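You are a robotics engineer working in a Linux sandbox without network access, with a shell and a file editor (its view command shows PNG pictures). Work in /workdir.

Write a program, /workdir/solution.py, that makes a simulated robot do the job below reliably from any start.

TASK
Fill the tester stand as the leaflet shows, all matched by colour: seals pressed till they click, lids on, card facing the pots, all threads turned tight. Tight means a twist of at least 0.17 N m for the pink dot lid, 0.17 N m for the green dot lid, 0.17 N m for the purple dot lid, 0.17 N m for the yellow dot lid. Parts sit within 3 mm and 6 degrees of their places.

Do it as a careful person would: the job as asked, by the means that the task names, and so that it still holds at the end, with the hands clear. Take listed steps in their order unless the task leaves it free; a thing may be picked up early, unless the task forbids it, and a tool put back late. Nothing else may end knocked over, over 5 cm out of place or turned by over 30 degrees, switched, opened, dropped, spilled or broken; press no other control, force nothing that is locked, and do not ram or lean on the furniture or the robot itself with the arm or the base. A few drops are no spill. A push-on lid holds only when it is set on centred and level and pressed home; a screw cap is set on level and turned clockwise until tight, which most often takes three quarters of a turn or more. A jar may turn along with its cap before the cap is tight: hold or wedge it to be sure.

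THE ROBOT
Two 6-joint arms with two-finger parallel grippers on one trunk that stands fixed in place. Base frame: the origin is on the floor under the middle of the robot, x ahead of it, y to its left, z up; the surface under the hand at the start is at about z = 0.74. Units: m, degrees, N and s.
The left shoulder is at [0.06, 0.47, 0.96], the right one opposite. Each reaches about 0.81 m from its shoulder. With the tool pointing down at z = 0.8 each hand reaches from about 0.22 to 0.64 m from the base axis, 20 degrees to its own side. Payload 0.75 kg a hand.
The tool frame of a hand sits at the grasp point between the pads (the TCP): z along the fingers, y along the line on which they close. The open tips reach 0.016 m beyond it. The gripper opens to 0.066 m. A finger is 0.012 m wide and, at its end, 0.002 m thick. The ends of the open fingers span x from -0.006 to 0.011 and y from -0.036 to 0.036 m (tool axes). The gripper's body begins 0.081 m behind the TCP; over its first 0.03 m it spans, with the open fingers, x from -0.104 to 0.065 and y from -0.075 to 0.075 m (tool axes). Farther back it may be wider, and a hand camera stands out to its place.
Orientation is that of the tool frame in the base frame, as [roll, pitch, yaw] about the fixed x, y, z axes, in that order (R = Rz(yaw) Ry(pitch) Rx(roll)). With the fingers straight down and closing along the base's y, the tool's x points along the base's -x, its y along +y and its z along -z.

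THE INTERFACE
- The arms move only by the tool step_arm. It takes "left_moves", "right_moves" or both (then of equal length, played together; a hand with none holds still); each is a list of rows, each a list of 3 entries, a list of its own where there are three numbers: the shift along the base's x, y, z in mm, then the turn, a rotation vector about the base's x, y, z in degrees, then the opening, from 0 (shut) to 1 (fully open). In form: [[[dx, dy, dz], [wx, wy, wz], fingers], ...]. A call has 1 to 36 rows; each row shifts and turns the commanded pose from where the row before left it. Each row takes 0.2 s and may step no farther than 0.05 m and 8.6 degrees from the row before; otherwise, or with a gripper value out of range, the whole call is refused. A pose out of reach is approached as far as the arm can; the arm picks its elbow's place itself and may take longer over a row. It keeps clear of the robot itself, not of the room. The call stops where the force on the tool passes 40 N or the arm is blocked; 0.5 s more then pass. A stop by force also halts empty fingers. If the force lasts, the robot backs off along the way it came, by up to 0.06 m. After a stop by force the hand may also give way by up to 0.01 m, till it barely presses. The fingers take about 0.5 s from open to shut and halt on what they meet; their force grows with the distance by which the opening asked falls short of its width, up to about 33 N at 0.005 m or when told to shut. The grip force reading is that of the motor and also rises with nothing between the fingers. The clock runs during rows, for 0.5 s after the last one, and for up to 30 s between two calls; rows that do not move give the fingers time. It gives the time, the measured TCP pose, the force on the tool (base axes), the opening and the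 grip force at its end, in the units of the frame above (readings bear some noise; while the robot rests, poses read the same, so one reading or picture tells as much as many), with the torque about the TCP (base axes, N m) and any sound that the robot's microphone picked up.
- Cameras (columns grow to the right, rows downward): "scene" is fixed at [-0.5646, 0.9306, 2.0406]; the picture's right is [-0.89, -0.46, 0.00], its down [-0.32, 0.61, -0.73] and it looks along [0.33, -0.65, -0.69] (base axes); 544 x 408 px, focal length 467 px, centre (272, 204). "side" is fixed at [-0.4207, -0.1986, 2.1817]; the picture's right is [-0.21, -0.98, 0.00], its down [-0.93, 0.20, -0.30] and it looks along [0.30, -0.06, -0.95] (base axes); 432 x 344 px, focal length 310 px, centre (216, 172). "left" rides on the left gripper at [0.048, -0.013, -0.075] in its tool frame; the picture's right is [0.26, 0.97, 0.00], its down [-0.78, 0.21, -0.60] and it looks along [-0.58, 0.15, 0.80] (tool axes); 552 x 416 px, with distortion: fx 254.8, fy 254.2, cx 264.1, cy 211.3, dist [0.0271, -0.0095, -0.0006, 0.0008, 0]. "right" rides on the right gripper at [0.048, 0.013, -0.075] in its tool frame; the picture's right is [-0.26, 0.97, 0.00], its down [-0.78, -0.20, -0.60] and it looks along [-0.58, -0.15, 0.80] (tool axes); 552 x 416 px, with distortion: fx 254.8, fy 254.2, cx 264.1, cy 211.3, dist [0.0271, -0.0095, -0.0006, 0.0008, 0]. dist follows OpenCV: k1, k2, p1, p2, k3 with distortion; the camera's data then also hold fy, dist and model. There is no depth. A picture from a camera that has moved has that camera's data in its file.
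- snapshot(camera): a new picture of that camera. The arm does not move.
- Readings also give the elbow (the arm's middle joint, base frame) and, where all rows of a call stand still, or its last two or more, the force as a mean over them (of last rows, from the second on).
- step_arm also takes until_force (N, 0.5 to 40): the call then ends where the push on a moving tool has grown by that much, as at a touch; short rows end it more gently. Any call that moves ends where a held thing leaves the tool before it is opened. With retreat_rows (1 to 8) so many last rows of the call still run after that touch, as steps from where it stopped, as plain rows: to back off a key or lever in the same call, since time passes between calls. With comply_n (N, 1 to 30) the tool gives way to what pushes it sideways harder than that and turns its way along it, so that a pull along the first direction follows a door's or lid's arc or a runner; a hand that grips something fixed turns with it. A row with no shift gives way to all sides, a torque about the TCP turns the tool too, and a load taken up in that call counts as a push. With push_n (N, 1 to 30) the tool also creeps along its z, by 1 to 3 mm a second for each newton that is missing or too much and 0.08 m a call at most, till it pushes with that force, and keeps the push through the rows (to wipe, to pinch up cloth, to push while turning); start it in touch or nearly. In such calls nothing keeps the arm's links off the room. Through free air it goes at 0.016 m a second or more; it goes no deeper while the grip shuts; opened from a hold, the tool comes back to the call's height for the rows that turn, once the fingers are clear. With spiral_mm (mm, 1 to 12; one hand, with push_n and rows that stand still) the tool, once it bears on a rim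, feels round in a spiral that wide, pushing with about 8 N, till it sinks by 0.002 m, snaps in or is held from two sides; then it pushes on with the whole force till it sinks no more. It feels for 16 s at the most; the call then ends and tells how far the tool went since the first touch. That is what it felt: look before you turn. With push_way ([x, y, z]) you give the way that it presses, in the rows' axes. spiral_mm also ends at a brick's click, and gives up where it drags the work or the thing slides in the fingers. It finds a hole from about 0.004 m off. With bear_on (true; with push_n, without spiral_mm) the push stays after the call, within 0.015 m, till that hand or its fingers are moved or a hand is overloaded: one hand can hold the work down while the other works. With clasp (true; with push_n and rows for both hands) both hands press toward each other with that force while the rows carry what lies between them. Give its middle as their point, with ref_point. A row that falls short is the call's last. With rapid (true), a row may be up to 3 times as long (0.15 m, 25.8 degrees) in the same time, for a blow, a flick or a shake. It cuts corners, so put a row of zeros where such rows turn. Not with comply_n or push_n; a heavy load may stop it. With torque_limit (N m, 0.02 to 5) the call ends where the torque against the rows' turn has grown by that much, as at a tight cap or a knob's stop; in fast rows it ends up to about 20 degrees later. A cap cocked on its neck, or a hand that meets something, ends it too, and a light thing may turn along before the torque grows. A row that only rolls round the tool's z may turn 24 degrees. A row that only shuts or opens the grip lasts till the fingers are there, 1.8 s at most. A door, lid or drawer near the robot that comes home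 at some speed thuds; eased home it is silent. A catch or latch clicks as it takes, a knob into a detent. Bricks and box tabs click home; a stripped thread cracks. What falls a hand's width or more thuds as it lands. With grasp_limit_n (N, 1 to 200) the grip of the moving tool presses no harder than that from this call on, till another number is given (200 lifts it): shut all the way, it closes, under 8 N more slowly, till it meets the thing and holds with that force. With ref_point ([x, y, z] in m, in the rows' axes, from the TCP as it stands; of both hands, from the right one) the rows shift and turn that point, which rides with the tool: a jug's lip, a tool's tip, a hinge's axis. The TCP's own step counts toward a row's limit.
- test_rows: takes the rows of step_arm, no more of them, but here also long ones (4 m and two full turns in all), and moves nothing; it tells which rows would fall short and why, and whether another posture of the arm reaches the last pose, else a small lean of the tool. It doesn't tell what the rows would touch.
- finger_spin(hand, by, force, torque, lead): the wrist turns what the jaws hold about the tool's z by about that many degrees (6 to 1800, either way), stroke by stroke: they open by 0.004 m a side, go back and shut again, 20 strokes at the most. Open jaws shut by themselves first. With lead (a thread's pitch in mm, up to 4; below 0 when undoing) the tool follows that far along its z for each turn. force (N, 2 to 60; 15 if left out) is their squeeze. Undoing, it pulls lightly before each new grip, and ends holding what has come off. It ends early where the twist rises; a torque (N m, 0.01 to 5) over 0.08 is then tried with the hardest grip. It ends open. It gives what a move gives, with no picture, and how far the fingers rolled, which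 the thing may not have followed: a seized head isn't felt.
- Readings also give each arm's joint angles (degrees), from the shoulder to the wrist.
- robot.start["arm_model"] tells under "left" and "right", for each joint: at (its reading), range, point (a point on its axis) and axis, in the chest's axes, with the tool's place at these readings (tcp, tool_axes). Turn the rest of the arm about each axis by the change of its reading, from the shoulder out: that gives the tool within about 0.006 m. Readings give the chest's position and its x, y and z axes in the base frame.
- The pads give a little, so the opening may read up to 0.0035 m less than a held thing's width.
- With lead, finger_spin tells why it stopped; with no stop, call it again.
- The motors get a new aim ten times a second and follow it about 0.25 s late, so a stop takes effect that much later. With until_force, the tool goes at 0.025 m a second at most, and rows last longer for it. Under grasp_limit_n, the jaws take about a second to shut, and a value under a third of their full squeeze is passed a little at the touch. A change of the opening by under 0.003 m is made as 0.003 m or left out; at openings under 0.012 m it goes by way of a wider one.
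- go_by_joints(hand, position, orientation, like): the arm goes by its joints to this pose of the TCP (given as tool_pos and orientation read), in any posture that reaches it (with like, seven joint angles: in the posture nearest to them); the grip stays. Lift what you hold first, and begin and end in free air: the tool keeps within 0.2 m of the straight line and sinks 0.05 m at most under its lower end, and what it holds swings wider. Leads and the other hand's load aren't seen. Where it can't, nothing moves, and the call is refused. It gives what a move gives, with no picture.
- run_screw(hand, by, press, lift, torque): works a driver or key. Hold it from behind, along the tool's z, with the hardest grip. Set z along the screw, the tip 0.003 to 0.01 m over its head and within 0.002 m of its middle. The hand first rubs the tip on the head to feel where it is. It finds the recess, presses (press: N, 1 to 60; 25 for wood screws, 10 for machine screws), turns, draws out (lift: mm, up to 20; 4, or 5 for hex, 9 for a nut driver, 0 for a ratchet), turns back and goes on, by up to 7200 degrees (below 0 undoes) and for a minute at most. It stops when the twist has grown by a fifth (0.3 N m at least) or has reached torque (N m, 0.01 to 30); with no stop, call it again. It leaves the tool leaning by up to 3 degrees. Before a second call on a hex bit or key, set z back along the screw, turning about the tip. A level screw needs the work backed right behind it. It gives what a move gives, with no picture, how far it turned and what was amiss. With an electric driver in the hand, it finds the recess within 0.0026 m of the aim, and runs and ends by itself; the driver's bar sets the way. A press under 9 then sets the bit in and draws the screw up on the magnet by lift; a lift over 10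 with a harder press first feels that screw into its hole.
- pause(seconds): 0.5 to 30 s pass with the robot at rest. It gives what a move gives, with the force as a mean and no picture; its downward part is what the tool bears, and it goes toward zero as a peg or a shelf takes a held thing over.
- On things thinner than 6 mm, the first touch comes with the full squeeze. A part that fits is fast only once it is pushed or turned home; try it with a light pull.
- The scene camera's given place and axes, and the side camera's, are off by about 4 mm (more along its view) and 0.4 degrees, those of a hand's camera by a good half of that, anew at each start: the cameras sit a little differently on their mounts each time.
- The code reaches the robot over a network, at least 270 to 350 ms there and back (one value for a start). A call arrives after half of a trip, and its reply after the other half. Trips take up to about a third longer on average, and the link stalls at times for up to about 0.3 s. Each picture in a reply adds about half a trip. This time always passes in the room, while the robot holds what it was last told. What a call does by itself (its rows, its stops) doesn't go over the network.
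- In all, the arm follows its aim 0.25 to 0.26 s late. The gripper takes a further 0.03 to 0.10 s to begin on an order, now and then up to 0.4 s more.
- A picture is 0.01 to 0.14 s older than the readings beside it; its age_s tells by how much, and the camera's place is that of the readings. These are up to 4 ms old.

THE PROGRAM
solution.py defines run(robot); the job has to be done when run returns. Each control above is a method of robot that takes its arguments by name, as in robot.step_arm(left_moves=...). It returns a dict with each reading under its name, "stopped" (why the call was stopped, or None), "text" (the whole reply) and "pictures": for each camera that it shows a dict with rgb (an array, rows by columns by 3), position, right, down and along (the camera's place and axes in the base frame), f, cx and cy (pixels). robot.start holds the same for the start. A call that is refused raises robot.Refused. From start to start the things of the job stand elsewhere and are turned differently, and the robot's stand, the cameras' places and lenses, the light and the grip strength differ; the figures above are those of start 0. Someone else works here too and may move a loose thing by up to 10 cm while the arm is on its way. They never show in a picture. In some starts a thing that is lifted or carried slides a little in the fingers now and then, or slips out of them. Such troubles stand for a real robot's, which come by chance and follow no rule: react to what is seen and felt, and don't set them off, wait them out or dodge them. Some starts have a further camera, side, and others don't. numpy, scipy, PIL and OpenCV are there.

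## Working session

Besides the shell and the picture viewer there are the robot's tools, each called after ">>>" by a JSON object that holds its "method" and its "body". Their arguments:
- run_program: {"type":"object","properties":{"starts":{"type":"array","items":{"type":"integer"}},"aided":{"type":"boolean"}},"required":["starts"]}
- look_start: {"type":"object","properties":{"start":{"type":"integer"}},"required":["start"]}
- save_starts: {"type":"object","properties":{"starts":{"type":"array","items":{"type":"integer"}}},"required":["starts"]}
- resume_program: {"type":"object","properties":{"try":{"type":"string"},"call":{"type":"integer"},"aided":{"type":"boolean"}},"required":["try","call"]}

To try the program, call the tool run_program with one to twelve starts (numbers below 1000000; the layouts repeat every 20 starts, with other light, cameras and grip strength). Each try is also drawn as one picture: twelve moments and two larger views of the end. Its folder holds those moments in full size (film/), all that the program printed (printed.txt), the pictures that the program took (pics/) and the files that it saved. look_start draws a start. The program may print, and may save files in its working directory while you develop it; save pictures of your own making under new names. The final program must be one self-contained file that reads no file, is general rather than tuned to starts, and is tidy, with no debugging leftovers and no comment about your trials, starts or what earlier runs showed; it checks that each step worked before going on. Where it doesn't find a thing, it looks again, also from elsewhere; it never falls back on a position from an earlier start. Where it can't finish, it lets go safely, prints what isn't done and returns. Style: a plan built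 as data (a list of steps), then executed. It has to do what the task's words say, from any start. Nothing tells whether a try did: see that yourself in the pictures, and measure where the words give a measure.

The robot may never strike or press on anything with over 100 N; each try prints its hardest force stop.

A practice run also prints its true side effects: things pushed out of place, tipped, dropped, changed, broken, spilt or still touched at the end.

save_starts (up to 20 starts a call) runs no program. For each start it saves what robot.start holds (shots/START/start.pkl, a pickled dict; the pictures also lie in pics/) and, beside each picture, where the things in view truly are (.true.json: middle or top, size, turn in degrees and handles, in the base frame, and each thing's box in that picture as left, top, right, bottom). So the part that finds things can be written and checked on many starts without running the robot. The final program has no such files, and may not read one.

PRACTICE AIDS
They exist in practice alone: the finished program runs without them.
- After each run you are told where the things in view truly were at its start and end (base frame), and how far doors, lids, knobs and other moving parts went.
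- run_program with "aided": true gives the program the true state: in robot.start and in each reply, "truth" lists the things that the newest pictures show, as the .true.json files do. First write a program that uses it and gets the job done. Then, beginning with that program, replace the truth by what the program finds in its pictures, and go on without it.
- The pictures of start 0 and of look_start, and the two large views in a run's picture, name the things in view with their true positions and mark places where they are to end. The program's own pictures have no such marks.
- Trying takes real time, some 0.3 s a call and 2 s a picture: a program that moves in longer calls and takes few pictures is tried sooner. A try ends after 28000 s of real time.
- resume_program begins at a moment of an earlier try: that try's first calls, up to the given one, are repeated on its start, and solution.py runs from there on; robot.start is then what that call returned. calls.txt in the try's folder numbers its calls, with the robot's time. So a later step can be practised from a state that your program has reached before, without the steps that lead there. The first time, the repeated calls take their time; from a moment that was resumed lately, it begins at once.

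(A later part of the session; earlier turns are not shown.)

>>> {"method": "run_program", "body": {"starts": [2,4,5,6,8,9,11,12,13,14,15,16], "aided": true}}

```text
start 2: the program ran to its end; ended at 909 s after 586 calls; force stops 2, the hardest at 41 N; side effects: none; picture: runs/025_start2/film.png
truly, at the start (base frame, m): tester stand middle [0.453, -0.019, 0.754], turned -17.0 degrees; pink pot middle [0.44, 0.351, 0.765], turned -87.0 degrees; green pot middle [0.356, 0.346, 0.765], turned -87.0 degrees; purple pot middle [0.445, 0.267, 0.765], turned -87.0 degrees; yellow pot middle [0.361, 0.262, 0.765], turned -87.0 degrees; header card middle [0.515, 0.313, 0.794], turned -87.0 degrees; pink seal middle [0.536, -0.188, 0.752], turned 90.0 degrees; pink dot lid middle [0.398, -0.272, 0.756], turned 90.0 degrees; green seal middle [0.329, -0.188, 0.752], turned 90.0 degrees; green dot lid middle [0.536, -0.272, 0.756], turned 90.0 degrees; purple seal middle [0.467, -0.188, 0.752], turned 90.0 degrees; purple dot lid middle [0.329, -0.272, 0.756], turned 90.0 degrees; yellow seal middle [0.398, -0.188, 0.752], turned 90.0 degrees; yellow dot lid middle [0.467, -0.272, 0.756], turned 90.0 degrees; lid tray middle [0.432, -0.23, 0.745], turned -90.0 degrees; pot tray middle [0.426, 0.308, 0.75], turned -87.0 degrees
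truly, at the end (base frame, m): tester stand middle [0.295, 0.029, 0.754], turned -91.0 degrees; pink pot middle [0.289, 0.14, 0.773], turned 167.0 degrees; green pot middle [0.287, 0.066, 0.773], turned -176.0 degrees; purple pot middle [0.286, -0.009, 0.773], turned 168.0 degrees; yellow pot middle [0.286, -0.082, 0.773], turned 136.0 degrees; header card middle [0.342, 0.03, 0.802], turned -91.0 degrees; pink seal middle [0.289, 0.14, 0.796], turned -9.0 degrees; pink dot lid middle [0.289, 0.14, 0.796], turned -138.0 degrees; green seal middle [0.287, 0.066, 0.796], turned -68.0 degrees; green dot lid middle [0.287, 0.066, 0.796], turned 136.0 degrees; purple dot lid middle [0.286, -0.009, 0.796], turned 115.0 degrees; yellow seal middle [0.286, -0.082, 0.796], turned -101.0 degrees; yellow dot lid middle [0.286, -0.082, 0.796], turned 93.0 degrees; pot tray middle [0.427, 0.308, 0.75], turned -87.0 degrees; lid tray middle [0.432, -0.23, 0.745], turned -90.0 degrees; microwave door middle [0.006, -0.686, 1.04], turned to 0.0 degrees (shut 0.0, open 100.0)
truly, parts that move: microwave door turns from 0 (shut) to 100 (open) degrees: 0 at the start, 0 to 0 on the way, 0 at the end
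14 the pink lid does not go down
586 pip[0,-1,0] t0 grp[0,-1,0] t0 pup[1,-1,0] t0 yep[0,0,0] t0 pis[0,-1,36] t0 grs[0,-1,36] t0 pus[1,-1,36] t0 yes[0,0,36] t0 pil[0,-1,32] t0 grl[0,-1,32] t0 pul[1,-1,32] t0 yel[0,0,32] t0 cac[-2,0,0] t0

start 4: the program ran to its end; ended at 920 s after 596 calls; force stops 1, the hardest at 41 N; side effects: none; picture: runs/025_start4/film.png
truly, at the start (base frame, m): tester stand middle [0.47, -0.002, 0.754], turned -64.0 degrees; pink pot middle [0.402, 0.304, 0.765], turned 64.0 degrees; green pot middle [0.304, 0.317, 0.765], turned -90.0 degrees; purple pot middle [0.388, 0.233, 0.765], turned -90.0 degrees; yellow pot middle [0.296, 0.225, 0.765], turned -122.0 degrees; header card middle [0.461, 0.275, 0.794], turned -90.0 degrees; pink seal middle [0.485, -0.238, 0.752], turned 90.0 degrees; pink dot lid middle [0.347, -0.322, 0.756], turned 90.0 degrees; green seal middle [0.278, -0.238, 0.752], turned 90.0 degrees; green dot lid middle [0.485, -0.322, 0.756], turned 90.0 degrees; purple seal middle [0.416, -0.238, 0.752], turned 90.0 degrees; purple dot lid middle [0.278, -0.322, 0.756], turned 90.0 degrees; yellow seal middle [0.347, -0.238, 0.752], turned 90.0 degrees; yellow dot lid middle [0.416, -0.322, 0.756], turned 90.0 degrees; pot tray middle [0.372, 0.275, 0.75], turned -90.0 degrees; lid tray middle [0.382, -0.28, 0.745], turned -90.0 degrees
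truly, at the end (base frame, m): tester stand middle [0.263, -0.007, 0.754], turned -93.0 degrees; pink pot middle [0.26, 0.104, 0.773], turned -45.0 degrees; green pot middle [0.257, 0.029, 0.773], turned 180.0 degrees; purple pot middle [0.254, -0.045, 0.773], turned 165.0 degrees; yellow pot middle [0.25, -0.119, 0.773], turned 113.0 degrees; header card middle [0.312, -0.008, 0.802], turned -93.0 degrees; pink seal middle [0.26, 0.104, 0.796], turned -41.0 degrees; pink dot lid middle [0.26, 0.104, 0.796], turned 171.0 degrees; green seal middle [0.257, 0.029, 0.796], turned -75.0 degrees; green dot lid middle [0.257, 0.029, 0.796], turned 141.0 degrees; purple seal middle [0.254, -0.045, 0.796], turned -76.0 degrees; purple dot lid middle [0.254, -0.045, 0.796], turned 93.0 degrees; yellow seal middle [0.25, -0.119, 0.796], turned -94.0 degrees; yellow dot lid middle [0.25, -0.119, 0.796], turned 104.0 degrees; pot tray middle [0.373, 0.275, 0.75], turned -90.0 degrees; lid tray middle [0.382, -0.28, 0.745], turned -90.0 degrees
10 the purple seal is not where it was
596 pip[0,-1,0] t0 grp[1,0,0] t0 pup[1,0,0] t0 yep[2,0,0] t0 pis[0,-1,36] t0 grs[1,0,36] t0 pus[1,0,36] t0 yes[2,0,36] t0 pil[0,-1,32] t0 grl[1,0,32] t0 pul[1,0,32] t0 yel[2,0,32] t0 cac[-2,2,0] t2

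start 5: the program ran to its end; ended at 946 s after 585 calls; force stops 0; side effects: none; picture: runs/025_start5/film.png
truly, at the start (base frame, m): tester stand middle [0.505, 0.085, 0.754], turned -159.0 degrees; pink pot middle [0.486, 0.349, 0.765], turned -90.0 degrees; green pot middle [0.402, 0.348, 0.765], turned -90.0 degrees; purple pot middle [0.486, 0.265, 0.765], turned -90.0 degrees; yellow pot middle [0.402, 0.264, 0.765], turned -90.0 degrees; header card middle [0.559, 0.307, 0.794], turned -90.0 degrees; pink seal middle [0.582, -0.178, 0.752], turned 91.0 degrees; pink dot lid middle [0.445, -0.264, 0.756], turned 91.0 degrees; green seal middle [0.375, -0.181, 0.752], turned 91.0 degrees; green dot lid middle [0.583, -0.262, 0.756], turned 91.0 degrees; purple seal middle [0.513, -0.179, 0.752], turned 91.0 degrees; purple dot lid middle [0.376, -0.265, 0.756], turned 91.0 degrees; yellow seal middle [0.444, -0.18, 0.752], turned 91.0 degrees; yellow dot lid middle [0.514, -0.263, 0.756], turned 91.0 degrees; lid tray middle [0.479, -0.221, 0.745], turned -89.0 degrees; pot tray middle [0.47, 0.307, 0.75], turned -90.0 degrees
truly, at the end (base frame, m): tester stand middle [0.34, 0.022, 0.754], turned -92.0 degrees; pink pot middle [0.334, 0.133, 0.773], turned 113.0 degrees; green pot middle [0.332, 0.059, 0.773], turned 147.0 degrees; purple pot middle [0.331, -0.016, 0.773], turned -176.0 degrees; yellow pot middle [0.329, -0.09, 0.773], turned 155.0 degrees; header card middle [0.386, 0.021, 0.802], turned -92.0 degrees; pink seal middle [0.334, 0.133, 0.796], turned -68.0 degrees; pink dot lid middle [0.334, 0.133, 0.796], turned 100.0 degrees; green seal middle [0.332, 0.059, 0.796], turned -67.0 degrees; green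 dot lid middle [0.332, 0.059, 0.796], turned 117.0 degrees; purple seal middle [0.331, -0.016, 0.796], turned -52.0 degrees; purple dot lid middle [0.331, -0.016, 0.796], turned 129.0 degrees; yellow seal middle [0.329, -0.09, 0.796], turned -62.0 degrees; yellow dot lid middle [0.329, -0.09, 0.796], turned 135.0 degrees; pot tray middle [0.461, 0.308, 0.75], turned -90.0 degrees; microwave door middle [0.056, -0.686, 1.04], turned to 0.0 degrees (shut 0.0, open 100.0)
truly, parts that move: microwave door turns from 0 (shut) to 100 (open) degrees: 0 at the start, 0 to 0 on the way, 0 at the end
14 the stand is not where it was
585 pip[0,-2,0] t0 grp[0,-2,0] t0 pup[1,0,0] t0 yep[1,0,0] t0 pis[0,-2,36] t0 grs[0,-2,36] t0 pus[1,0,36] t0 yes[1,0,36] t0 pil[0,-2,32] t0 grl[0,-2,32] t0 pul[1,0,32] t0 yel[1,0,32] t0 cac[-1,-1,0] t0

start 6: the program ran to its end; ended at 957 s after 613 calls; force stops 1, the hardest at 42 N; side effects: none; picture: runs/025_start6/film.png
truly, at the start (base frame, m): tester stand middle [0.446, 0.054, 0.754], turned -180.0 degrees; pink pot middle [0.438, 0.367, 0.765], turned -90.0 degrees; green pot middle [0.354, 0.367, 0.765], turned -90.0 degrees; purple pot middle [0.438, 0.283, 0.765], turned -90.0 degrees; yellow pot middle [0.354, 0.283, 0.765], turned -90.0 degrees; header card middle [0.511, 0.325, 0.794], turned -90.0 degrees; pink seal middle [0.525, -0.161, 0.752], turned 107.0 degrees; pink dot lid middle [0.418, -0.282, 0.756], turned 107.0 degrees; green seal middle [0.327, -0.222, 0.752], turned 107.0 degrees; green dot lid middle [0.55, -0.241, 0.756], turned 107.0 degrees; purple seal middle [0.459, -0.181, 0.752], turned 107.0 degrees; purple dot lid middle [0.352, -0.302, 0.756], turned 107.0 degrees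; yellow seal middle [0.393, -0.202, 0.752], turned 107.0 degrees; yellow dot lid middle [0.484, -0.261, 0.756], turned 107.0 degrees; lid tray middle [0.438, -0.232, 0.745], turned -73.0 degrees; pot tray middle [0.422, 0.325, 0.75], turned -90.0 degrees
truly, at the end (base frame, m): tester stand middle [0.299, -0.004, 0.754], turned -91.0 degrees; pink pot middle [0.292, 0.106, 0.773], turned 152.0 degrees; green pot middle [0.29, 0.033, 0.773], turned 177.0 degrees; purple pot middle [0.291, -0.042, 0.773], turned -169.0 degrees; yellow pot middle [0.29, -0.116, 0.773], turned -164.0 degrees; header card middle [0.346, -0.003, 0.802], turned -91.0 degrees; pink seal middle [0.292, 0.106, 0.796], turned -33.0 degrees; pink dot lid middle [0.292, 0.106, 0.796], turned 168.0 degrees; green seal middle [0.29, 0.033, 0.796], turned -45.0 degrees; green dot lid middle [0.29, 0.033, 0.796], turned 148.0 degrees; purple seal middle [0.291, -0.042, 0.796], turned -34.0 degrees; purple dot lid middle [0.291, -0.042, 0.796], turned 162.0 degrees; yellow seal middle [0.29, -0.116, 0.796], turned -22.0 degrees; yellow dot lid middle [0.29, -0.116, 0.796], turned 175.0 degrees; pot tray middle [0.414, 0.325, 0.75], turned -90.0 degrees; lid tray middle [0.44, -0.235, 0.745], turned -72.0 degrees
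truly, parts that move: microwave door turns from 0 (shut) to 100 (open) degrees: 0 at the start, 0 to 0 on the way, 0 at the end
1 the stand is not where it was
7 the stand is not where it was
22 the stand is not where it was
613 pip[1,-2,0] t0 grp[0,-2,0] t0 pup[1,0,0] t0 yep[1,0,0] t0 pis[1,-2,36] t0 grs[0,-2,36] t0 pus[1,0,36] t0 yes[1,0,36] t0 pil[1,-2,32] t0 grl[0,-2,32] t0 pul[1,0,32] t0 yel[1,0,32] t0 cac[-2,0,0] t0

start 8: the program ran to its end; ended at 1002 s after 636 calls; force stops 1, the hardest at 42 N; side effects: none; picture: runs/025_start8/film.png
truly, at the start (base frame, m): tester stand middle [0.457, 0.049, 0.754], turned 102.0 degrees; pink pot middle [0.438, 0.367, 0.765], turned -90.0 degrees; green pot middle [0.354, 0.367, 0.765], turned -90.0 degrees; purple pot middle [0.425, 0.278, 0.765], turned 154.0 degrees; yellow pot middle [0.354, 0.283, 0.765], turned -90.0 degrees; header card middle [0.511, 0.325, 0.794], turned -90.0 degrees; pink seal middle [0.535, -0.188, 0.752], turned 90.0 degrees; pink dot lid middle [0.397, -0.272, 0.756], turned 90.0 degrees; green seal middle [0.328, -0.188, 0.752], turned 90.0 degrees; green dot lid middle [0.535, -0.272, 0.756], turned 90.0 degrees; purple seal middle [0.466, -0.188, 0.752], turned 90.0 degrees; purple dot lid middle [0.328, -0.272, 0.756], turned 90.0 degrees; yellow seal middle [0.397, -0.188, 0.752], turned 90.0 degrees; yellow dot lid middle [0.466, -0.272, 0.756], turned 90.0 degrees; pot tray middle [0.422, 0.325, 0.75], turned -90.0 degrees; lid tray middle [0.432, -0.23, 0.745], turned -90.0 degrees
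truly, at the end (base frame, m): tester stand middle [0.283, 0.029, 0.754], turned -88.0 degrees; pink pot middle [0.271, 0.14, 0.773], turned 127.0 degrees; green pot middle [0.273, 0.066, 0.773], turned 159.0 degrees; purple pot middle [0.277, -0.009, 0.773], turned 88.0 degrees; yellow pot middle [0.278, -0.083, 0.773], turned 165.0 degrees; header card middle [0.329, 0.032, 0.802], turned -88.0 degrees; pink dot lid middle [0.271, 0.14, 0.796], turned -174.0 degrees; green seal middle [0.273, 0.066, 0.796], turned -86.0 degrees; green dot lid middle [0.273, 0.066, 0.796], turned 124.0 degrees; purple dot lid middle [0.277, -0.009, 0.796], turned 127.0 degrees; yellow dot lid middle [0.278, -0.083, 0.796], turned 136.0 degrees; pot tray middle [0.42, 0.325, 0.75], turned -90.0 degrees; lid tray middle [0.432, -0.23, 0.745], turned -90.0 degrees; microwave door middle [0.006, -0.686, 1.04], turned to 0.0 degrees (shut 0.0, open 100.0)
truly, parts that move: microwave door turns from 0 (shut) to 100 (open) degrees: 0 at the start, 0 to 0 on the way, 0 at the end
6 the stand is not where it was
6 the stand is not where it was
636 pip[0,-1,0] t0 grp[0,-1,0] t0 pup[1,0,0] t0 yep[1,-2,0] t0 pis[0,-1,36] t0 grs[0,-1,36] t0 pus[1,0,36] t0 yes[1,-2,36] t0 pil[0,-1,32] t0 grl[0,-1,32] t0 pul[1,0,32] t0 yel[1,-2,32] t0 cac[-1,-1,0] t0

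start 9: the program ran to its end; ended at 942 s after 574 calls; force stops 0; side effects: none; picture: runs/025_start9/film.png
truly, at the start (base frame, m): tester stand middle [0.54, -0.005, 0.754], turned -89.0 degrees; pink pot middle [0.501, 0.324, 0.765], turned 75.0 degrees; green pot middle [0.404, 0.317, 0.765], turned -90.0 degrees; purple pot middle [0.499, 0.243, 0.765], turned -40.0 degrees; yellow pot middle [0.404, 0.233, 0.765], turned -90.0 degrees; header card middle [0.561, 0.275, 0.794], turned -90.0 degrees; pink seal middle [0.583, -0.241, 0.752], turned 90.0 degrees; pink dot lid middle [0.445, -0.325, 0.756], turned 90.0 degrees; green seal middle [0.376, -0.242, 0.752], turned 90.0 degrees; green dot lid middle [0.583, -0.325, 0.756], turned 90.0 degrees; purple seal middle [0.514, -0.241, 0.752], turned 90.0 degrees; purple dot lid middle [0.376, -0.326, 0.756], turned 90.0 degrees; yellow seal middle [0.443, -0.221, 0.752], turned -149.0 degrees; yellow dot lid middle [0.514, -0.325, 0.756], turned 90.0 degrees; lid tray middle [0.479, -0.283, 0.745], turned -90.0 degrees; pot tray middle [0.472, 0.275, 0.75], turned -90.0 degrees
truly, at the end (base frame, m): tester stand middle [0.339, -0.003, 0.754], turned -90.0 degrees; pink pot middle [0.33, 0.108, 0.773], turned -60.0 degrees; green pot middle [0.331, 0.034, 0.773], turned 148.0 degrees; purple pot middle [0.331, -0.04, 0.773], turned -180.0 degrees; yellow pot middle [0.332, -0.115, 0.773], turned 107.0 degrees; header card middle [0.386, -0.002, 0.802], turned -89.0 degrees; pink dot lid middle [0.33, 0.108, 0.796], turned 175.0 degrees; green seal middle [0.331, 0.034, 0.796], turned -92.0 degrees; green dot lid middle [0.331, 0.034, 0.796], turned 115.0 degrees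; purple dot lid middle [0.331, -0.04, 0.796], turned 101.0 degrees; yellow seal middle [0.332, -0.115, 0.796], turned 22.0 degrees; yellow dot lid middle [0.332, -0.115, 0.796], turned 96.0 degrees; lid tray middle [0.479, -0.283, 0.745], turned -90.0 degrees; pot tray middle [0.464, 0.274, 0.75], turned -90.0 degrees; microwave door middle [0.056, -0.736, 1.04], turned to 0.0 degrees (shut 0.0, open 100.0)
truly, parts that move: microwave door turns from 0 (shut) to 100 (open) degrees: 0 at the start, 0 to 0 on the way, 0 at the end
20 the yellow lid does not go down
574 pip[0,-2,0] t0 grp[0,-1,0] t0 pup[0,-1,0] t0 yep[1,0,0] t0 pis[0,-2,36] t0 grs[0,-1,36] t0 pus[0,-1,36] t0 yes[1,0,36] t0 pil[0,-2,32] t0 grl[0,-1,32] t0 pul[0,-1,32] t0 yel[1,0,32] t0 cac[-1,0,0] t0

start 11: the program ran to its end; ended at 1045 s after 682 calls; force stops 0; side effects: none; picture: runs/025_start11/film.png
truly, at the start (base frame, m): tester stand middle [0.422, -0.087, 0.754], turned -172.0 degrees; pink pot middle [0.39, 0.246, 0.765], turned -96.0 degrees; green pot middle [0.307, 0.255, 0.765], turned -96.0 degrees; purple pot middle [0.381, 0.163, 0.765], turned -96.0 degrees; yellow pot middle [0.298, 0.172, 0.765], turned -96.0 degrees; header card middle [0.459, 0.197, 0.794], turned -96.0 degrees; pink seal middle [0.483, -0.3, 0.752], turned 92.0 degrees; pink dot lid middle [0.347, -0.388, 0.756], turned 92.0 degrees; green seal middle [0.276, -0.306, 0.752], turned 92.0 degrees; green dot lid middle [0.485, -0.384, 0.756], turned 92.0 degrees; purple seal middle [0.414, -0.302, 0.752], turned 92.0 degrees; purple dot lid middle [0.278, -0.39, 0.756], turned 92.0 degrees; yellow seal middle [0.345, -0.304, 0.752], turned 92.0 degrees; yellow dot lid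 middle [0.416, -0.386, 0.756], turned 92.0 degrees; lid tray middle [0.381, -0.345, 0.745], turned -88.0 degrees; pot tray middle [0.37, 0.206, 0.75], turned -96.0 degrees
truly, at the end (base frame, m): tester stand middle [0.255, -0.036, 0.754], turned -91.0 degrees; pink pot middle [0.247, 0.076, 0.773], turned 148.0 degrees; green pot middle [0.248, 0.002, 0.773], turned -70.0 degrees; purple pot middle [0.246, -0.072, 0.773], turned -177.0 degrees; yellow pot middle [0.245, -0.147, 0.773], turned 73.0 degrees; header card middle [0.303, -0.035, 0.802], turned -91.0 degrees; pink dot lid middle [0.247, 0.076, 0.796], turned 154.0 degrees; green seal middle [0.248, 0.002, 0.796], turned 29.0 degrees; green dot lid middle [0.248, 0.002, 0.796], turned -108.0 degrees; purple seal middle [0.246, -0.072, 0.796], turned -52.0 degrees; purple dot lid middle [0.246, -0.072, 0.796], turned -154.0 degrees; yellow seal middle [0.245, -0.147, 0.796], turned -53.0 degrees; yellow dot lid middle [0.245, -0.147, 0.796], turned 150.0 degrees; lid tray middle [0.381, -0.345, 0.745], turned -88.0 degrees; pot tray middle [0.369, 0.207, 0.75], turned -96.0 degrees
2 the pink pot is not where it was
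2 the left hand was stopped in row 3 (left hand): the held thing left the tool; the commanded pose is now the measured one
5 the yellow pot does not go down
18 the purple lid is not where it was
682 pip[-1,-3,0] t0 grp[-1,0,0] t0 pup[-1,-1,0] t0 yep[0,-1,0] t0 pis[-1,-3,36] t0 grs[-1,0,36] t0 pus[-1,-1,36] t0 yes[0,-1,36] t0 pil[-1,-3,32] t0 grl[-1,0,32] t0 pul[-1,-1,32] t0 yel[0,-1,32] t0 cac[-2,1,0] t2

start 12: the program ran to its end; ended at 942 s after 604 calls; force stops 0; side effects: none; picture: runs/025_start12/film.png
truly, at the start (base frame, m): tester stand middle [0.557, -0.021, 0.754], turned -90.0 degrees; pink pot middle [0.535, 0.307, 0.765], turned -91.0 degrees; green pot middle [0.451, 0.309, 0.765], turned -91.0 degrees; purple pot middle [0.553, 0.225, 0.765], turned 133.0 degrees; yellow pot middle [0.45, 0.225, 0.765], turned -91.0 degrees; header card middle [0.608, 0.263, 0.794], turned -91.0 degrees; pink seal middle [0.638, -0.265, 0.752], turned 86.0 degrees; pink dot lid middle [0.494, -0.338, 0.756], turned 86.0 degrees; green seal middle [0.432, -0.249, 0.752], turned 86.0 degrees; green dot lid middle [0.632, -0.349, 0.756], turned 86.0 degrees; purple seal middle [0.569, -0.26, 0.752], turned 86.0 degrees; purple dot lid middle [0.425, -0.333, 0.756], turned 86.0 degrees; yellow seal middle [0.5, -0.255, 0.752], turned 86.0 degrees; yellow dot lid middle [0.563, -0.344, 0.756], turned 86.0 degrees; lid tray middle [0.532, -0.299, 0.745], turned -94.0 degrees
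truly, at the end (base frame, m): tester stand middle [0.388, 0.005, 0.754], turned -91.0 degrees; pink pot middle [0.382, 0.116, 0.773], turned 153.0 degrees; green pot middle [0.38, 0.043, 0.773], turned 141.0 degrees; purple pot middle [0.379, -0.033, 0.773], turned 26.0 degrees; yellow pot middle [0.377, -0.107, 0.773], turned 67.0 degrees; header card middle [0.432, 0.005, 0.802], turned -91.0 degrees; pink seal middle [0.382, 0.116, 0.796], turned -7.0 degrees; pink dot lid middle [0.382, 0.116, 0.796], turned -174.0 degrees; green dot lid middle [0.38, 0.043, 0.796], turned 139.0 degrees; purple seal middle [0.379, -0.033, 0.796], turned -63.0 degrees; purple dot lid middle [0.379, -0.033, 0.796], turned 131.0 degrees; yellow seal middle [0.377, -0.107, 0.796], turned -148.0 degrees; yellow dot lid middle [0.377, -0.107, 0.796], turned 45.0 degrees; lid tray middle [0.531, -0.299, 0.745], turned -94.0 degrees; microwave door middle [0.106, -0.736, 1.04], turned to 0.0 degrees (shut 0.0, open 100.0); pot tray middle [0.515, 0.266, 0.75], turned -91.0 degrees
truly, parts that move: microwave door turns from 0 (shut) to 100 (open) degrees: 0 at the start, 0 to 0 on the way, 0 at the end
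1 the stand is not where it was
604 pip[0,-1,0] t0 grp[-1,-1,0] t0 pup[1,-1,0] t0 yep[1,-2,0] t0 pis[0,-1,36] t0 grs[-1,-1,36] t0 pus[1,-1,36] t0 yes[1,-2,36] t0 pil[0,-1,32] t0 grl[-1,-1,32] t0 pul[1,-1,32] t0 yel[1,-2,32] t0 cac[-1,-3,0] t2

start 13: the program ran to its end; ended at 1007 s after 642 calls; force stops 2, the hardest at 42 N; side effects: none; picture: runs/025_start13/film.png
truly, at the start (base frame, m): tester stand middle [0.495, 0.037, 0.754], turned 157.0 degrees; pink pot middle [0.482, 0.347, 0.765], turned -90.0 degrees; green pot middle [0.398, 0.347, 0.765], turned -90.0 degrees; purple pot middle [0.482, 0.263, 0.765], turned -90.0 degrees; yellow pot middle [0.398, 0.263, 0.765], turned -90.0 degrees; header card middle [0.555, 0.306, 0.794], turned -90.0 degrees; pink seal middle [0.587, -0.181, 0.752], turned 88.0 degrees; pink dot lid middle [0.447, -0.261, 0.756], turned 88.0 degrees; green seal middle [0.381, -0.174, 0.752], turned 88.0 degrees; green dot lid middle [0.585, -0.265, 0.756], turned 88.0 degrees; purple seal middle [0.52, -0.194, 0.752], turned -55.0 degrees; purple dot lid middle [0.378, -0.258, 0.756], turned 88.0 degrees; yellow seal middle [0.449, -0.177, 0.752], turned 88.0 degrees; yellow dot lid middle [0.516, -0.263, 0.756], turned 88.0 degrees; lid tray middle [0.483, -0.22, 0.745], turned -92.0 degrees; pot tray middle [0.466, 0.305, 0.75], turned -90.0 degrees
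truly, at the end (base frame, m): tester stand middle [0.334, 0.019, 0.754], turned -88.0 degrees; pink pot middle [0.321, 0.129, 0.773], turned 165.0 degrees; green pot middle [0.325, 0.055, 0.773], turned -167.0 degrees; purple pot middle [0.327, -0.019, 0.773], turned 169.0 degrees; yellow pot middle [0.33, -0.094, 0.773], turned 139.0 degrees; header card middle [0.38, 0.022, 0.802], turned -88.0 degrees; pink seal middle [0.321, 0.129, 0.796], turned -37.0 degrees; pink dot lid middle [0.321, 0.129, 0.796], turned -150.0 degrees; green seal middle [0.325, 0.055, 0.796], turned -63.0 degrees; green dot lid middle [0.325, 0.055, 0.796], turned 149.0 degrees; purple seal middle [0.327, -0.019, 0.796], turned 151.0 degrees; purple dot lid middle [0.327, -0.019, 0.796], turned 116.0 degrees; yellow seal middle [0.33, -0.094, 0.796], turned -57.0 degrees; yellow dot lid middle [0.33, -0.094, 0.796], turned 138.0 degrees; pot tray middle [0.456, 0.305, 0.75], turned -90.0 degrees; microwave door middle [0.056, -0.686, 1.04], turned to 0.0 degrees (shut 0.0, open 100.0)
truly, parts that move: microwave door turns from 0 (shut) to 100 (open) degrees: 0 at the start, 0 to 0 on the way, 0 at the end
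3 the green pot is not where it was
6 the pink seal is not where it was
6 the stand is not where it was
6 the stand is not where it was
642 pip[1,-2,0] t0 grp[1,0,0] t0 pup[1,-1,0] t0 yep[2,-1,0] t0 pis[1,-2,36] t0 grs[1,0,36] t0 pus[1,-1,36] t0 yes[2,-1,36] t0 pil[1,-2,32] t0 grl[1,0,32] t0 pul[1,-1,32] t0 yel[2,-1,32] t0 cac[-1,-1,0] t0

start 14: the program ran to its end; ended at 973 s after 614 calls; force stops 0; side effects: none; picture: runs/025_start14/film.png
truly, at the start (base frame, m): tester stand middle [0.52, -0.049, 0.754], turned -9.0 degrees; pink pot middle [0.488, 0.345, 0.765], turned -91.0 degrees; green pot middle [0.404, 0.347, 0.765], turned -91.0 degrees; purple pot middle [0.486, 0.261, 0.765], turned -91.0 degrees; yellow pot middle [0.402, 0.263, 0.765], turned -91.0 degrees; header card middle [0.56, 0.301, 0.794], turned -91.0 degrees; pink seal middle [0.584, -0.198, 0.752], turned 90.0 degrees; pink dot lid middle [0.447, -0.282, 0.756], turned 90.0 degrees; green seal middle [0.377, -0.199, 0.752], turned 90.0 degrees; green dot lid middle [0.585, -0.282, 0.756], turned 90.0 degrees; purple seal middle [0.515, -0.198, 0.752], turned 90.0 degrees; purple dot lid middle [0.378, -0.283, 0.756], turned 90.0 degrees; yellow seal middle [0.457, -0.205, 0.752], turned 7.0 degrees; yellow dot lid middle [0.516, -0.282, 0.756], turned 90.0 degrees; lid tray middle [0.481, -0.24, 0.745], turned -90.0 degrees; pot tray middle [0.471, 0.303, 0.75], turned -91.0 degrees
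truly, at the end (base frame, m): tester stand middle [0.339, 0.015, 0.754], turned -91.0 degrees; pink pot middle [0.333, 0.127, 0.773], turned 139.0 degrees; green pot middle [0.33, 0.052, 0.773], turned 132.0 degrees; purple pot middle [0.33, -0.022, 0.773], turned 172.0 degrees; yellow pot middle [0.329, -0.097, 0.773], turned 125.0 degrees; header card middle [0.386, 0.016, 0.802], turned -91.0 degrees; pink seal middle [0.333, 0.127, 0.796], turned -23.0 degrees; pink dot lid middle [0.333, 0.127, 0.796], turned -164.0 degrees; green seal middle [0.33, 0.052, 0.796], turned -109.0 degrees; green dot lid middle [0.33, 0.052, 0.796], turned 101.0 degrees; purple seal middle [0.33, -0.022, 0.796], turned -58.0 degrees; purple dot lid middle [0.33, -0.022, 0.796], turned 126.0 degrees; yellow dot lid middle [0.329, -0.097, 0.796], turned 101.0 degrees; pot tray middle [0.469, 0.302, 0.75], turned -91.0 degrees; microwave door middle [0.056, -0.686, 1.04], turned to 0.0 degrees (shut 0.0, open 100.0); lid tray middle [0.481, -0.24, 0.745], turned -90.0 degrees
truly, parts that move: microwave door turns from 0 (shut) to 100 (open) degrees: 0 at the start, 0 to 0 on the way, 0 at the end
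5 the yellow pot does not go down
23 the card still leans
614 pip[-1,-1,0] t0 grp[0,-2,0] t0 pup[0,-1,0] t0 yep[1,-1,0] t0 pis[-1,-1,36] t0 grs[0,-2,36] t0 pus[0,-1,36] t0 yes[1,-1,36] t0 pil[-1,-1,32] t0 grl[0,-2,32] t0 pul[0,-1,32] t0 yel[1,-1,32] t0 cac[-2,0,0] t0

start 15: the program ran to its end; ended at 962 s after 604 calls; force stops 0; side effects: none; picture: runs/025_start15/film.png
truly, at the start (base frame, m): tester stand middle [0.508, 0.06, 0.754], turned -175.0 degrees; pink pot middle [0.488, 0.362, 0.765], turned -94.0 degrees; green pot middle [0.404, 0.368, 0.765], turned -94.0 degrees; purple pot middle [0.482, 0.279, 0.765], turned -94.0 degrees; yellow pot middle [0.398, 0.285, 0.765], turned -94.0 degrees; header card middle [0.558, 0.315, 0.794], turned -94.0 degrees; pink seal middle [0.586, -0.188, 0.752], turned 90.0 degrees; pink dot lid middle [0.448, -0.272, 0.756], turned 90.0 degrees; green seal middle [0.379, -0.188, 0.752], turned 90.0 degrees; green dot lid middle [0.586, -0.272, 0.756], turned 90.0 degrees; purple seal middle [0.521, -0.175, 0.752], turned -175.0 degrees; purple dot lid middle [0.379, -0.272, 0.756], turned 90.0 degrees; yellow seal middle [0.448, -0.188, 0.752], turned 90.0 degrees; yellow dot lid middle [0.517, -0.272, 0.756], turned 90.0 degrees; lid tray middle [0.482, -0.23, 0.745], turned -90.0 degrees; pot tray middle [0.469, 0.322, 0.75], turned -94.0 degrees
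truly, at the end (base frame, m): tester stand middle [0.355, 0.019, 0.754], turned -90.0 degrees; pink pot middle [0.345, 0.131, 0.773], turned 159.0 degrees; green pot middle [0.346, 0.057, 0.773], turned 154.0 degrees; purple pot middle [0.347, -0.019, 0.773], turned 125.0 degrees; yellow pot middle [0.347, -0.092, 0.773], turned 139.0 degrees; header card middle [0.4, 0.02, 0.802], turned -89.0 degrees; pink seal middle [0.345, 0.131, 0.796], turned -13.0 degrees; pink dot lid middle [0.345, 0.131, 0.796], turned -146.0 degrees; green seal middle [0.346, 0.057, 0.796], turned -80.0 degrees; green dot lid middle [0.346, 0.057, 0.796], turned 128.0 degrees; purple seal middle [0.347, -0.019, 0.796], turned -14.0 degrees; purple dot lid middle [0.347, -0.019, 0.796], turned 79.0 degrees; yellow seal middle [0.347, -0.092, 0.796], turned -94.0 degrees; yellow dot lid middle [0.347, -0.092, 0.796], turned 109.0 degrees; pot tray middle [0.464, 0.322, 0.75], turned -94.0 degrees; microwave door middle [0.056, -0.686, 1.04], turned to 0.0 degrees (shut 0.0, open 100.0)
truly, parts that move: microwave door turns from 0 (shut) to 100 (open) degrees: 0 at the start, 0 to 0 on the way, 0 at the end
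604 pip[-1,-3,0] t0 grp[-1,-2,0] t0 pup[1,-1,0] t0 yep[0,-1,0] t0 pis[-1,-3,36] t0 grs[-1,-2,36] t0 pus[1,-1,36] t0 yes[0,-1,36] t0 pil[-1,-3,32] t0 grl[-1,-2,32] t0 pul[1,-1,32] t0 yel[0,-1,32] t0 cac[-1,-2,0] t1

start 16: the program ran to its end; ended at 1253 s after 774 calls; force stops 5, the hardest at 45 N; side effects: none; picture: runs/025_start16/film.png
truly, at the start (base frame, m): tester stand middle [0.47, 0.044, 0.754], turned -93.0 degrees; pink pot middle [0.46, 0.365, 0.765], turned 166.0 degrees; green pot middle [0.354, 0.367, 0.765], turned -90.0 degrees; purple pot middle [0.438, 0.283, 0.765], turned -90.0 degrees; yellow pot middle [0.354, 0.283, 0.765], turned -90.0 degrees; header card middle [0.511, 0.325, 0.794], turned -90.0 degrees; pink seal middle [0.535, -0.188, 0.752], turned 90.0 degrees; pink dot lid middle [0.398, -0.272, 0.756], turned 90.0 degrees; green seal middle [0.328, -0.188, 0.752], turned 90.0 degrees; green dot lid middle [0.535, -0.272, 0.756], turned 90.0 degrees; purple seal middle [0.473, -0.182, 0.752], turned 99.0 degrees; purple dot lid middle [0.329, -0.272, 0.756], turned 90.0 degrees; yellow seal middle [0.397, -0.188, 0.752], turned 90.0 degrees; yellow dot lid middle [0.467, -0.272, 0.756], turned 90.0 degrees; lid tray middle [0.432, -0.23, 0.745], turned -90.0 degrees; pot tray middle [0.422, 0.325, 0.75], turned -90.0 degrees
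truly, at the end (base frame, m): tester stand middle [0.3, 0.041, 0.754], turned -84.0 degrees; pink pot middle [0.281, 0.151, 0.773], turned 77.0 degrees; green pot middle [0.288, 0.077, 0.773], turned -152.0 degrees; purple pot middle [0.295, 0.003, 0.773], turned 27.0 degrees; yellow pot middle [0.301, -0.072, 0.773], turned 104.0 degrees; header card middle [0.344, 0.046, 0.802], turned -84.0 degrees; pink dot lid middle [0.281, 0.151, 0.796], turned -131.0 degrees; green seal middle [0.288, 0.077, 0.796], turned -38.0 degrees; green dot lid middle [0.288, 0.077, 0.796], turned 174.0 degrees; purple seal middle [0.295, 0.003, 0.796], turned 155.0 degrees; purple dot lid middle [0.295, 0.003, 0.796], turned -38.0 degrees; yellow seal middle [0.301, -0.072, 0.796], turned -138.0 degrees; yellow dot lid middle [0.301, -0.072, 0.796], turned 70.0 degrees; pot tray middle [0.415, 0.325, 0.75], turned -90.0 degrees; lid tray middle [0.432, -0.23, 0.745], turned -90.0 degrees; microwave door middle [0.006, -0.686, 1.04], turned to 0.0 degrees (shut 0.0, open 100.0)
truly, parts that move: microwave door turns from 0 (shut) to 100 (open) degrees: 0 at the start, 0 to 0 on the way, 0 at the end
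19 the purple lid is not tight
774 pip[0,0,0] t0 grp[0,-1,0] t0 pup[0,-2,0] t0 yep[1,-3,0] t0 pis[0,0,36] t0 grs[0,-1,36] t0 pus[0,-2,36] t0 yes[1,-3,36] t0 pil[0,0,32] t0 grl[0,-1,32] t0 pul[0,-2,32] t0 yel[1,-3,32] t0 cac[0,-3,0] t2
```

```bash
cd /workdir/w && python tw.py 25_2 25_4 25_5 25_6 25_8 25_9 25_11 25_12 25_13 25_14 25_15 25_16 | cut -c1-175
```

```text
25_2 pin l con 0.2 rundown 4 | rel [4, 14, 19, 24, 23, 23] pot [-1, 3, 6, 4] F [30, 32, 39, 3]  True [.22 .28] 
25_2 gre l con 0.5 rundown 2 | rel [0, 14, 18, 25, 25, 25] pot [0, 1, 3, 4] F [30, 30, 39, 3]  True [.2  .38] 
25_2 pur r con -0.5 rundown 3 | rel [3, 17, 17, 20, 20, 21] pot [0, 5, 8, 20] F [33, 26, 32, 35]  True [.26 .29 .23] 
25_2 yel r con 0.6 rundown 5 | rel [5, 16, 22, 27, 28, 28] pot [0, 9, 22, 36] F [32, 27, 31, 37]  True [.26 .28 .36] 
25_4 pin l con 0.9 rundown 0 | rel [1, 13, 20, 27, 27, 27] pot [-1, 2, 5, 19] F [31, 29, 35, 35]  True [.24 .28 .22] 
25_4 gre l con 0.8 rundown 3 | rel [3, 13, 20, 21, 22, 22] pot [0, 2, 8, 14] F [30, 31, 36, 4]  True [.18 .32] 
25_4 pur r con -1.0 rundown 3 | rel [3, 14, 22, 22, 22, 22] pot [-1, 8, 15, 30] F [34, 24, 28, 33]  True [.19 .31 .31] 
25_4 yel r con -0.6 rundown 3 | rel [4, 17, 26, 27, 27, 27] pot [-1, 5, 15, 33] F [28, 27, 29, 34]  True [.31 .35 .34] 
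25_5 pin l con 0.4 rundown 2 | rel [2, 18, 19, 18, 18, 18, 18] pot [-1, 3, 23, 44, 63] F [30, 34, 33, 35, 35]  True [.29 .25 .2  .31] 
25_5 gre l con -0.2 rundown 3 | rel [2, 14, 15, 15, 15, 15] pot [1, 9, 28, 48] F [33, 32, 34, 34]  True [.12 .27 .21] 
25_5 pur r con -1.0 rundown 6 | rel [6, 18, 20, 21, 21, 21] pot [-1, 3, 5, 7] F [32, 29, 34, 37]  True [.29 .31 .41] 
25_5 yel r con 1.1 rundown 4 | rel [4, 15, 19, 21, 21, 21] pot [-1, 1, 2, 5] F [32, 30, 36, 39]  True [.31 .26 .34] 
25_6 pin l con 0.3 rundown 2 | rel [3, 12, 16, 16, 16, 16] pot [0, 10, 18, 37] F [34, 29, 31, 35]  True [.21 .21 .25] 
25_6 gre l con 0.5 rundown 2 | rel [2, 16, 16, 20, 19, 20] pot [1, 2, 4, 12] F [31, 30, 31, 34]  True [.18 .28 .24] 
25_6 pur r con -1.7 rundown 3 | rel [3, 14, 16, 19, 18, 18] pot [0, 5, 8, 7] F [34, 28, 32, 3]  True [.23 .3 ] 
25_6 yel r con 0.7 rundown 4 | rel [3, 14, 17, 20, 20, 20] pot [0, 4, 7, 9] F [36, 26, 31, 37]  True [.2  .34 .3 ] 
25_8 pin l con -0.0 rundown 2 | rel [2, 12, 15, 19, 19, 19] pot [0, 9, 26, 42] F [37, 25, 28, 31]  True [.17 .25 .26] 
25_8 gre l con -0.3 rundown 6 | rel [7, 14, 19, 23, 22, 23] pot [-1, 3, 6, 17] F [35, 25, 36, 33]  True [.2  .27 .2 ] 
25_8 pur r con -0.9 rundown 3 | rel [4, 16, 23, 26, 26, 26] pot [-1, 5, 9, 11] F [30, 31, 35, 37]  True [.31 .33 .34] 
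25_8 yel r con -0.2 rundown 4 | rel [4, 14, 16, 19, 19, 19] pot [-1, 7, 9, 7] F [32, 26, 33, 3]  True [.27 .27] 
25_9 pin l con -0.3 rundown 3 | rel [3, 15, 15, 17, 17, 17] pot [0, 8, 28, 45] F [32, 32, 35, 36]  True [.19 .2  .29] 
25_9 gre l con 0.4 rundown 4 | rel [4, 16, 20, 21, 20, 21] pot [0, 7, 23, 42] F [34, 30, 36, 30]  True [.3  .3  .26] 
25_9 pur r con 0.4 rundown 2 | rel [2, 17, 20, 21, 20, 20] pot [0, 5, 22, 41] F [32, 31, 35, 35]  True [.19 .22 .28] 
25_9 yel r con -0.1 rundown 3 | rel [3, 17, 24, 27, 27, 28, 28] pot [0, 6, 19, 36, 56] F [29, 30, 35, 33, 34]  True [.21 .24 .21 .29] 
25_11 pin l con -1.2 rundown 1 | rel [2, 9, 13, 16, 18, 26, 26, 26] pot [0, 1, 3, 12, 26, 36] F [32, 31, 32, 34, 34, 38]  True [.17 .25 .16 .27 .23] 
25_11 gre l con -1.1 rundown -14 | rel [-13, 3, 11, 15, 14, 14] pot [0, 1, 2, 9] F [36, 30, 29, 32]  True [.16 .2  .27] 
25_11 pur r con -0.9 rundown 2 | rel [2, 14, 19, 19, 19, 19] pot [0, 4, 19, 31] F [33, 31, 33, 35]  True [.24 .28 .29] 
25_11 yel r con -0.4 rundown 0 | rel [0, 14, 16, 17, 17, 17, 17] pot [0, 2, 5, 7, 12] F [30, 28, 35, 31, 32]  True [.12 .08 .24 .3 ] 
25_12 pin l con -0.2 rundown 5 | rel [5, 18, 26, 27, 26, 26] pot [0, 6, 18, 37] F [29, 32, 36, 33]  True [.28 .27 .28] 
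25_12 gre l con -1.2 rundown 3 | rel [3, 17, 17, 20, 19, 19] pot [0, 6, 26, 43] F [36, 30, 33, 36]  True [.22 .26 .3 ] 
25_12 pur r con -0.0 rundown 2 | rel [3, 19, 19, 19, 19, 19, 19, 19] pot [0, 4, 7, 9, 12, 17] F [33, 35, 34, 32, 32, 34]  True [.31 .12 .19 .21 .44] 
25_12 yel r con 0.9 rundown 2 | rel [3, 15, 18, 18, 19, 19, 19, 19] pot [0, 7, 24, 28, 32, 44] F [36, 31, 34, 33, 33, 31]  False [.18 .13 .13 .13 .13] 
25_12 yel r con -0.0 rundown 19 | rel [19, 19, 19, 19, 19, 19, 19, 19] pot [1, 21, 40, 45, 49, 65] F [31, 34, 35, 34, 32, 25]  True [.22 .21 .11 .16 .23] 
25_13 pin l con 1.1 rundown 2 | rel [2, 11, 15, 18, 18, 18] pot [-1, 0, 2, 3] F [33, 28, 35, 3]  True [.21 .31] 
25_13 gre l con 0.3 rundown 7 | rel [7, 15, 19, 20, 21, 21] pot [-1, 7, 15, 33] F [36, 28, 32, 3]  True [.25 .46] 
25_13 pur r con -0.2 rundown 6 | rel [6, 18, 18, 21, 21, 21] pot [-1, 6, 16, 18] F [32, 29, 33, 33]  True [.28 .26 .28] 
25_13 yel r con -0.1 rundown 5 | rel [5, 20, 22, 27, 27, 27, 27, 27] pot [-1, 0, 3, 4, 5, 6] F [26, 27, 33, 31, 35, 33]  True [.35 .3  .12 .32 .33] 
25_14 pin l con -0.4 rundown 5 | rel [5, 17, 18, 18, 18, 18] pot [1, 8, 28, 48] F [31, 35, 33, 34]  True [.31 .21 .28] 
25_14 gre l con -1.4 rundown 3 | rel [3, 15, 16, 16, 19, 18, 18] pot [0, 7, 26, 46, 63] F [31, 33, 34, 36, 33]  True [.2  .24 .2  .34] 
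25_14 pur r con 0.3 rundown 4 | rel [4, 16, 18, 19, 19, 18] pot [1, 4, 13, 19] F [35, 29, 32, 32]  True [.3  .24 .24] 
25_14 yel r con -0.5 rundown 3 | rel [4, 20, 20, 20, 21, 20] pot [0, 3, 23, 43] F [31, 34, 33, 34]  True [.29 .3  .28] 
25_15 pin l con 0.4 rundown 3 | rel [3, 18, 22, 24, 25, 25] pot [0, 2, 10, 18] F [32, 32, 34, 39]  True [.18 .25 .26] 
25_15 gre l con -0.1 rundown 5 | rel [5, 19, 21, 25, 25, 25] pot [0, 5, 15, 30] F [33, 29, 35, 35]  True [.31 .31 .3 ] 
25_15 pur r con -0.7 rundown 4 | rel [4, 16, 20, 21, 21, 21, 22, 21] pot [1, 8, 20, 33, 44, 61] F [34, 31, 35, 31, 35, 34]  True [.22 .16 .12 .18 .27] 
25_15 yel r con 0.2 rundown 4 | rel [4, 17, 18, 19, 19, 19] pot [0, 7, 26, 45] F [32, 32, 34, 34]  True [.3  .28 .34] 
25_16 pin l con 1.3 rundown 3 | rel [3, 9, 19, 23, 23, 22] pot [-1, 0, 2, 1] F [34, 28, 34, 4]  True [.28 .5 ] 
25_16 gre l con -0.1 rundown 4 | rel [4, 17, 19, 20, 20, 19] pot [-1, 2, 3, 3] F [31, 34, 39, 4]  True [.31 .36] 
25_16 pur l con 3.3 rundown -147 | rel [-148, -129, -109, -89, -69, -48, -48, -49] pot [0, 0, 0, 1, 1, 1] F [34, 33, 37, 32, 34, 34]  False [.2  .19 .16 .18 .14] 
25_16 pur l con 3.0 rundown -48 | rel [-50, -32, -11, 9, 30, 49, 49, 49] pot [0, 1, 1, 2, 2, 3] F [33, 34, 35, 25, 38, 34]  False [.13 .12 .14 .17 .15] 
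25_16 pur l con 1.6 rundown 64 | rel [63, 81, 101, 120, 139, 160, 160, 160] pot [0, 1, 2, 3, 5, 5] F [35, 32, 36, 33, 35, 34]  False [.14 .15 .14 .2  .19] 
25_16 pur l con 0.8 rundown 159 | rel [159, 176, -164, -144, -124, -103, -103, -103] pot [-1, 1, 2, 2, 3, 3] F [33, 32, 35, 36, 35, 36]  False [.16 .18 .18 .17 .13] 
25_16 pur l con -0.4 rundown -38 | rel [-39, -33, -29, -29, -30] pot [-1, 1, 1] F [35, 36, 3]  False [.35] 
25_16 pur l con -0.4 rundown -29 | rel [-29, -28, -26, -23, -23, -23] pot [-1, 4, 6, 9] F [31, 37, 37, 3]  True [.3  .39] 
25_16 yel r con 0.6 rundown -104 | rel [-104, -86, -67, -47, -38, -37, -38] pot [-1, 0, 0, 0, -1] F [36, 26, 30, 36, 4]  False [.07 .13 .15] 
25_16 yel r con 0.2 rundown -38 | rel [-39, -21, -2, 10, 11, 11] pot [0, 0, 1, 2] F [34, 28, 31, 35]  True [.13 .18 .28] 
```

```bash
cd /workdir/w && for s in 2 4 5 6 8 9 11 12 13 14 15 16; do echo -n "$s: "; grep "  card " ../runs/025_start$s/trace.txt | cut -d' ' -f5- | tr '\n' '|'; echo; done
```

```text
2: card [-0.7,0.0,0.4] [ 0.1 -0.6 -0. ] lean 0.0 true [-2,0,0] t0|
4: card [-1.3,-0.0,0.0] [ 2.9 -0.6 -0. ] lean -3.0 true [-1,-3,0] t3|card [-0.6,0.0,0.4] [-2.2 -0.5 -0. ] lean 2.3 true [-2,2,0] t2|
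5: card [-1.3,0.0,-0.9] [-0.1 -0.3 -0. ] lean -0.2 true [-1,-1,0] t0|
6: card [-1.4,-0.0,-0.2] [ 5.1 -0.2 -0. ] lean -5.3 true [-2,-5,0] t5|card [-1.4,0.0,-0.1] [-0.3 -0.1 -0. ] lean 0.2 true [-2,0,0] t0|
8: card [-1.3,0.0,-1.5] [-6.4 -0.3 -0. ] lean 5.9 true [-1,4,0] t6|card [-0.5,0.0,0.6] [ 0.5 -0.5 -0. ] lean -0.3 true [-1,-1,0] t0|
9: card [-0.4,0.0,-0.6] [-0.4 -0.5 -0. ] lean 0.2 true [-1,0,0] t0|
11: card [-0.5,-0.0,-1.2] [ 2.7 -0.6 -0. ] lean -3.1 true [-2,-3,0] t3|card [-0.3,0.0,-0.9] [-2.  -0.6 -0. ] lean 1.7 true [-2,1,0] t2|
12: card [-0.9,-0.0,-1.3] [ 1.6 -0.6 -0. ] lean -2.1 true [-1,-3,0] t2|
13: card [-1.2,0.0,0.7] [-5.4 -0.3 -0. ] lean 5.6 true [-1,4,0] t6|card [-1.4,-0.0,0.1] [ 0.6 -0.6 -0. ] lean -0.6 true [-1,-1,0] t0|
14: card [-0.8,0.0,-0.6] [-6.1 -0.3 -0. ] lean 5.9 true [-2,4,0] t6|card [-0.5,0.0,1.1] [ 3.5 -0.6 -0. ] lean -3.1 true [-2,-4,0] t3|card [-0.8,0.0,0.8] [ 3.3 -0.3 -0. ] lean -3.0 true [-2,-4,0] t3|card [-0.6,0.0,-0.7] [-1.  -0.4 -0. ] lean 0.7 true [-2,0,0] t0|
15: card [-0.1,-0.0,-0.5] [ 0.9 -0.4  0. ] lean -1.1 true [-1,-2,0] t1|
16: card [-1.0,-0.0,-1.9] [ 1.1 -0.6 -0. ] lean -1.9 true [0,-3,0] t2|
```

```bash
cd /workdir/w && grep -n "=====\|TROUBLE\|twists\|contact\|>>" ../runs/025_start16/trace.txt | sed -n '/18 set_on/,$p' | cut -c1-170 | head -50; cat lg.py
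```

```text
311:[456 708s] ===== 18 set_on lid purple
334:[486 753s] ===== 19 screw_on purple
346:[517 814s]   contact 3.3
347:[525 828s]   twists False [0.2  0.19 0.16 0.18 0.14] idle 0.05
352:[531 838s]   contact 3.0
353:[539 852s]   twists False [0.13 0.12 0.14 0.17 0.15] idle 0.05
364:[565 903s]   contact 1.6
365:[573 916s]   twists False [0.14 0.15 0.14 0.2  0.19] idle 0.04
370:[579 926s]   contact 0.8
371:[587 940s]   twists False [0.16 0.18 0.18 0.17 0.13] idle 0.04
372:[587 940s] TROUBLE the purple lid is not tight
374:[590 945s] ===== 18 set_on lid purple
392:[613 982s] ===== 19 screw_on purple
404:[644 1042s]   contact -0.4
405:[647 1047s]   >> stopped in row 3 (left hand): the force on the tool passed its limit at 44 N (the readings are from after the stop); the commanded pose is now the me
406:[649 1050s]   twists False [0.35] idle 0.03
411:[655 1058s]   contact -0.4
412:[659 1064s]   >> stopped in row 3 (left hand): the force on the tool passed its limit at 44 N (the readings are from after the stop); the commanded pose is now the me
413:[661 1067s]   twists True [0.3  0.39] idle 0.03
414:[661 1067s] ===== 20 set_on lid yellow
434:[688 1108s] ===== 21 screw_on yellow
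445:[714 1158s]   contact 0.6
446:[719 1166s]   >> stopped in row 4 (right hand): the force on the tool passed its limit at 41 N (the readings are from after the stop); the commanded pose is now the m
447:[721 1169s]   twists False [0.07 0.13 0.15] idle 0.03
452:[727 1178s]   contact 0.2
453:[733 1188s]   twists True [0.13 0.18 0.28] idle 0.03
454:[733 1188s] ===== 22 insert_card
476:[770 1244s] ===== 23 straighten_card
import pickle,sys,numpy as np
run=sys.argv[1]; run='/workdir/runs/%03d_start%s'%(int(run.split('_')[0]),run.split('_')[1]); h=sys.argv[2]; a,b=int(sys.argv[3]),int(sys.argv[4]); L=pickle.load(open(run+'/log.pkl','rb'))
for i in range(a,min(b+1,len(L))):
    n,k,r=L[i]
    if h+'_tool_pos' not in r: print(i,n); continue
    o=''
    for nm in sys.argv[5:]:
        for t in r.get('truth',[]):
            if t['name']==nm: o+=' %s y%d t%d'%(t['centre'],t['yaw'],t['tilt'])
    print(i,'%.0f'%r['time_s'],str(r[h+'_tool_pos']).replace(' ',''),str(r[h+'_orientation']).replace(' ',''),'w%.1f'%(r[h+'_gripper_width']*1e3),'F',np.round(r[h+'_wrist_force']).astype(int).tolist(),r[h+'_torque'][2],r['stopped'] or '',r.get('heard') or '',o)
```

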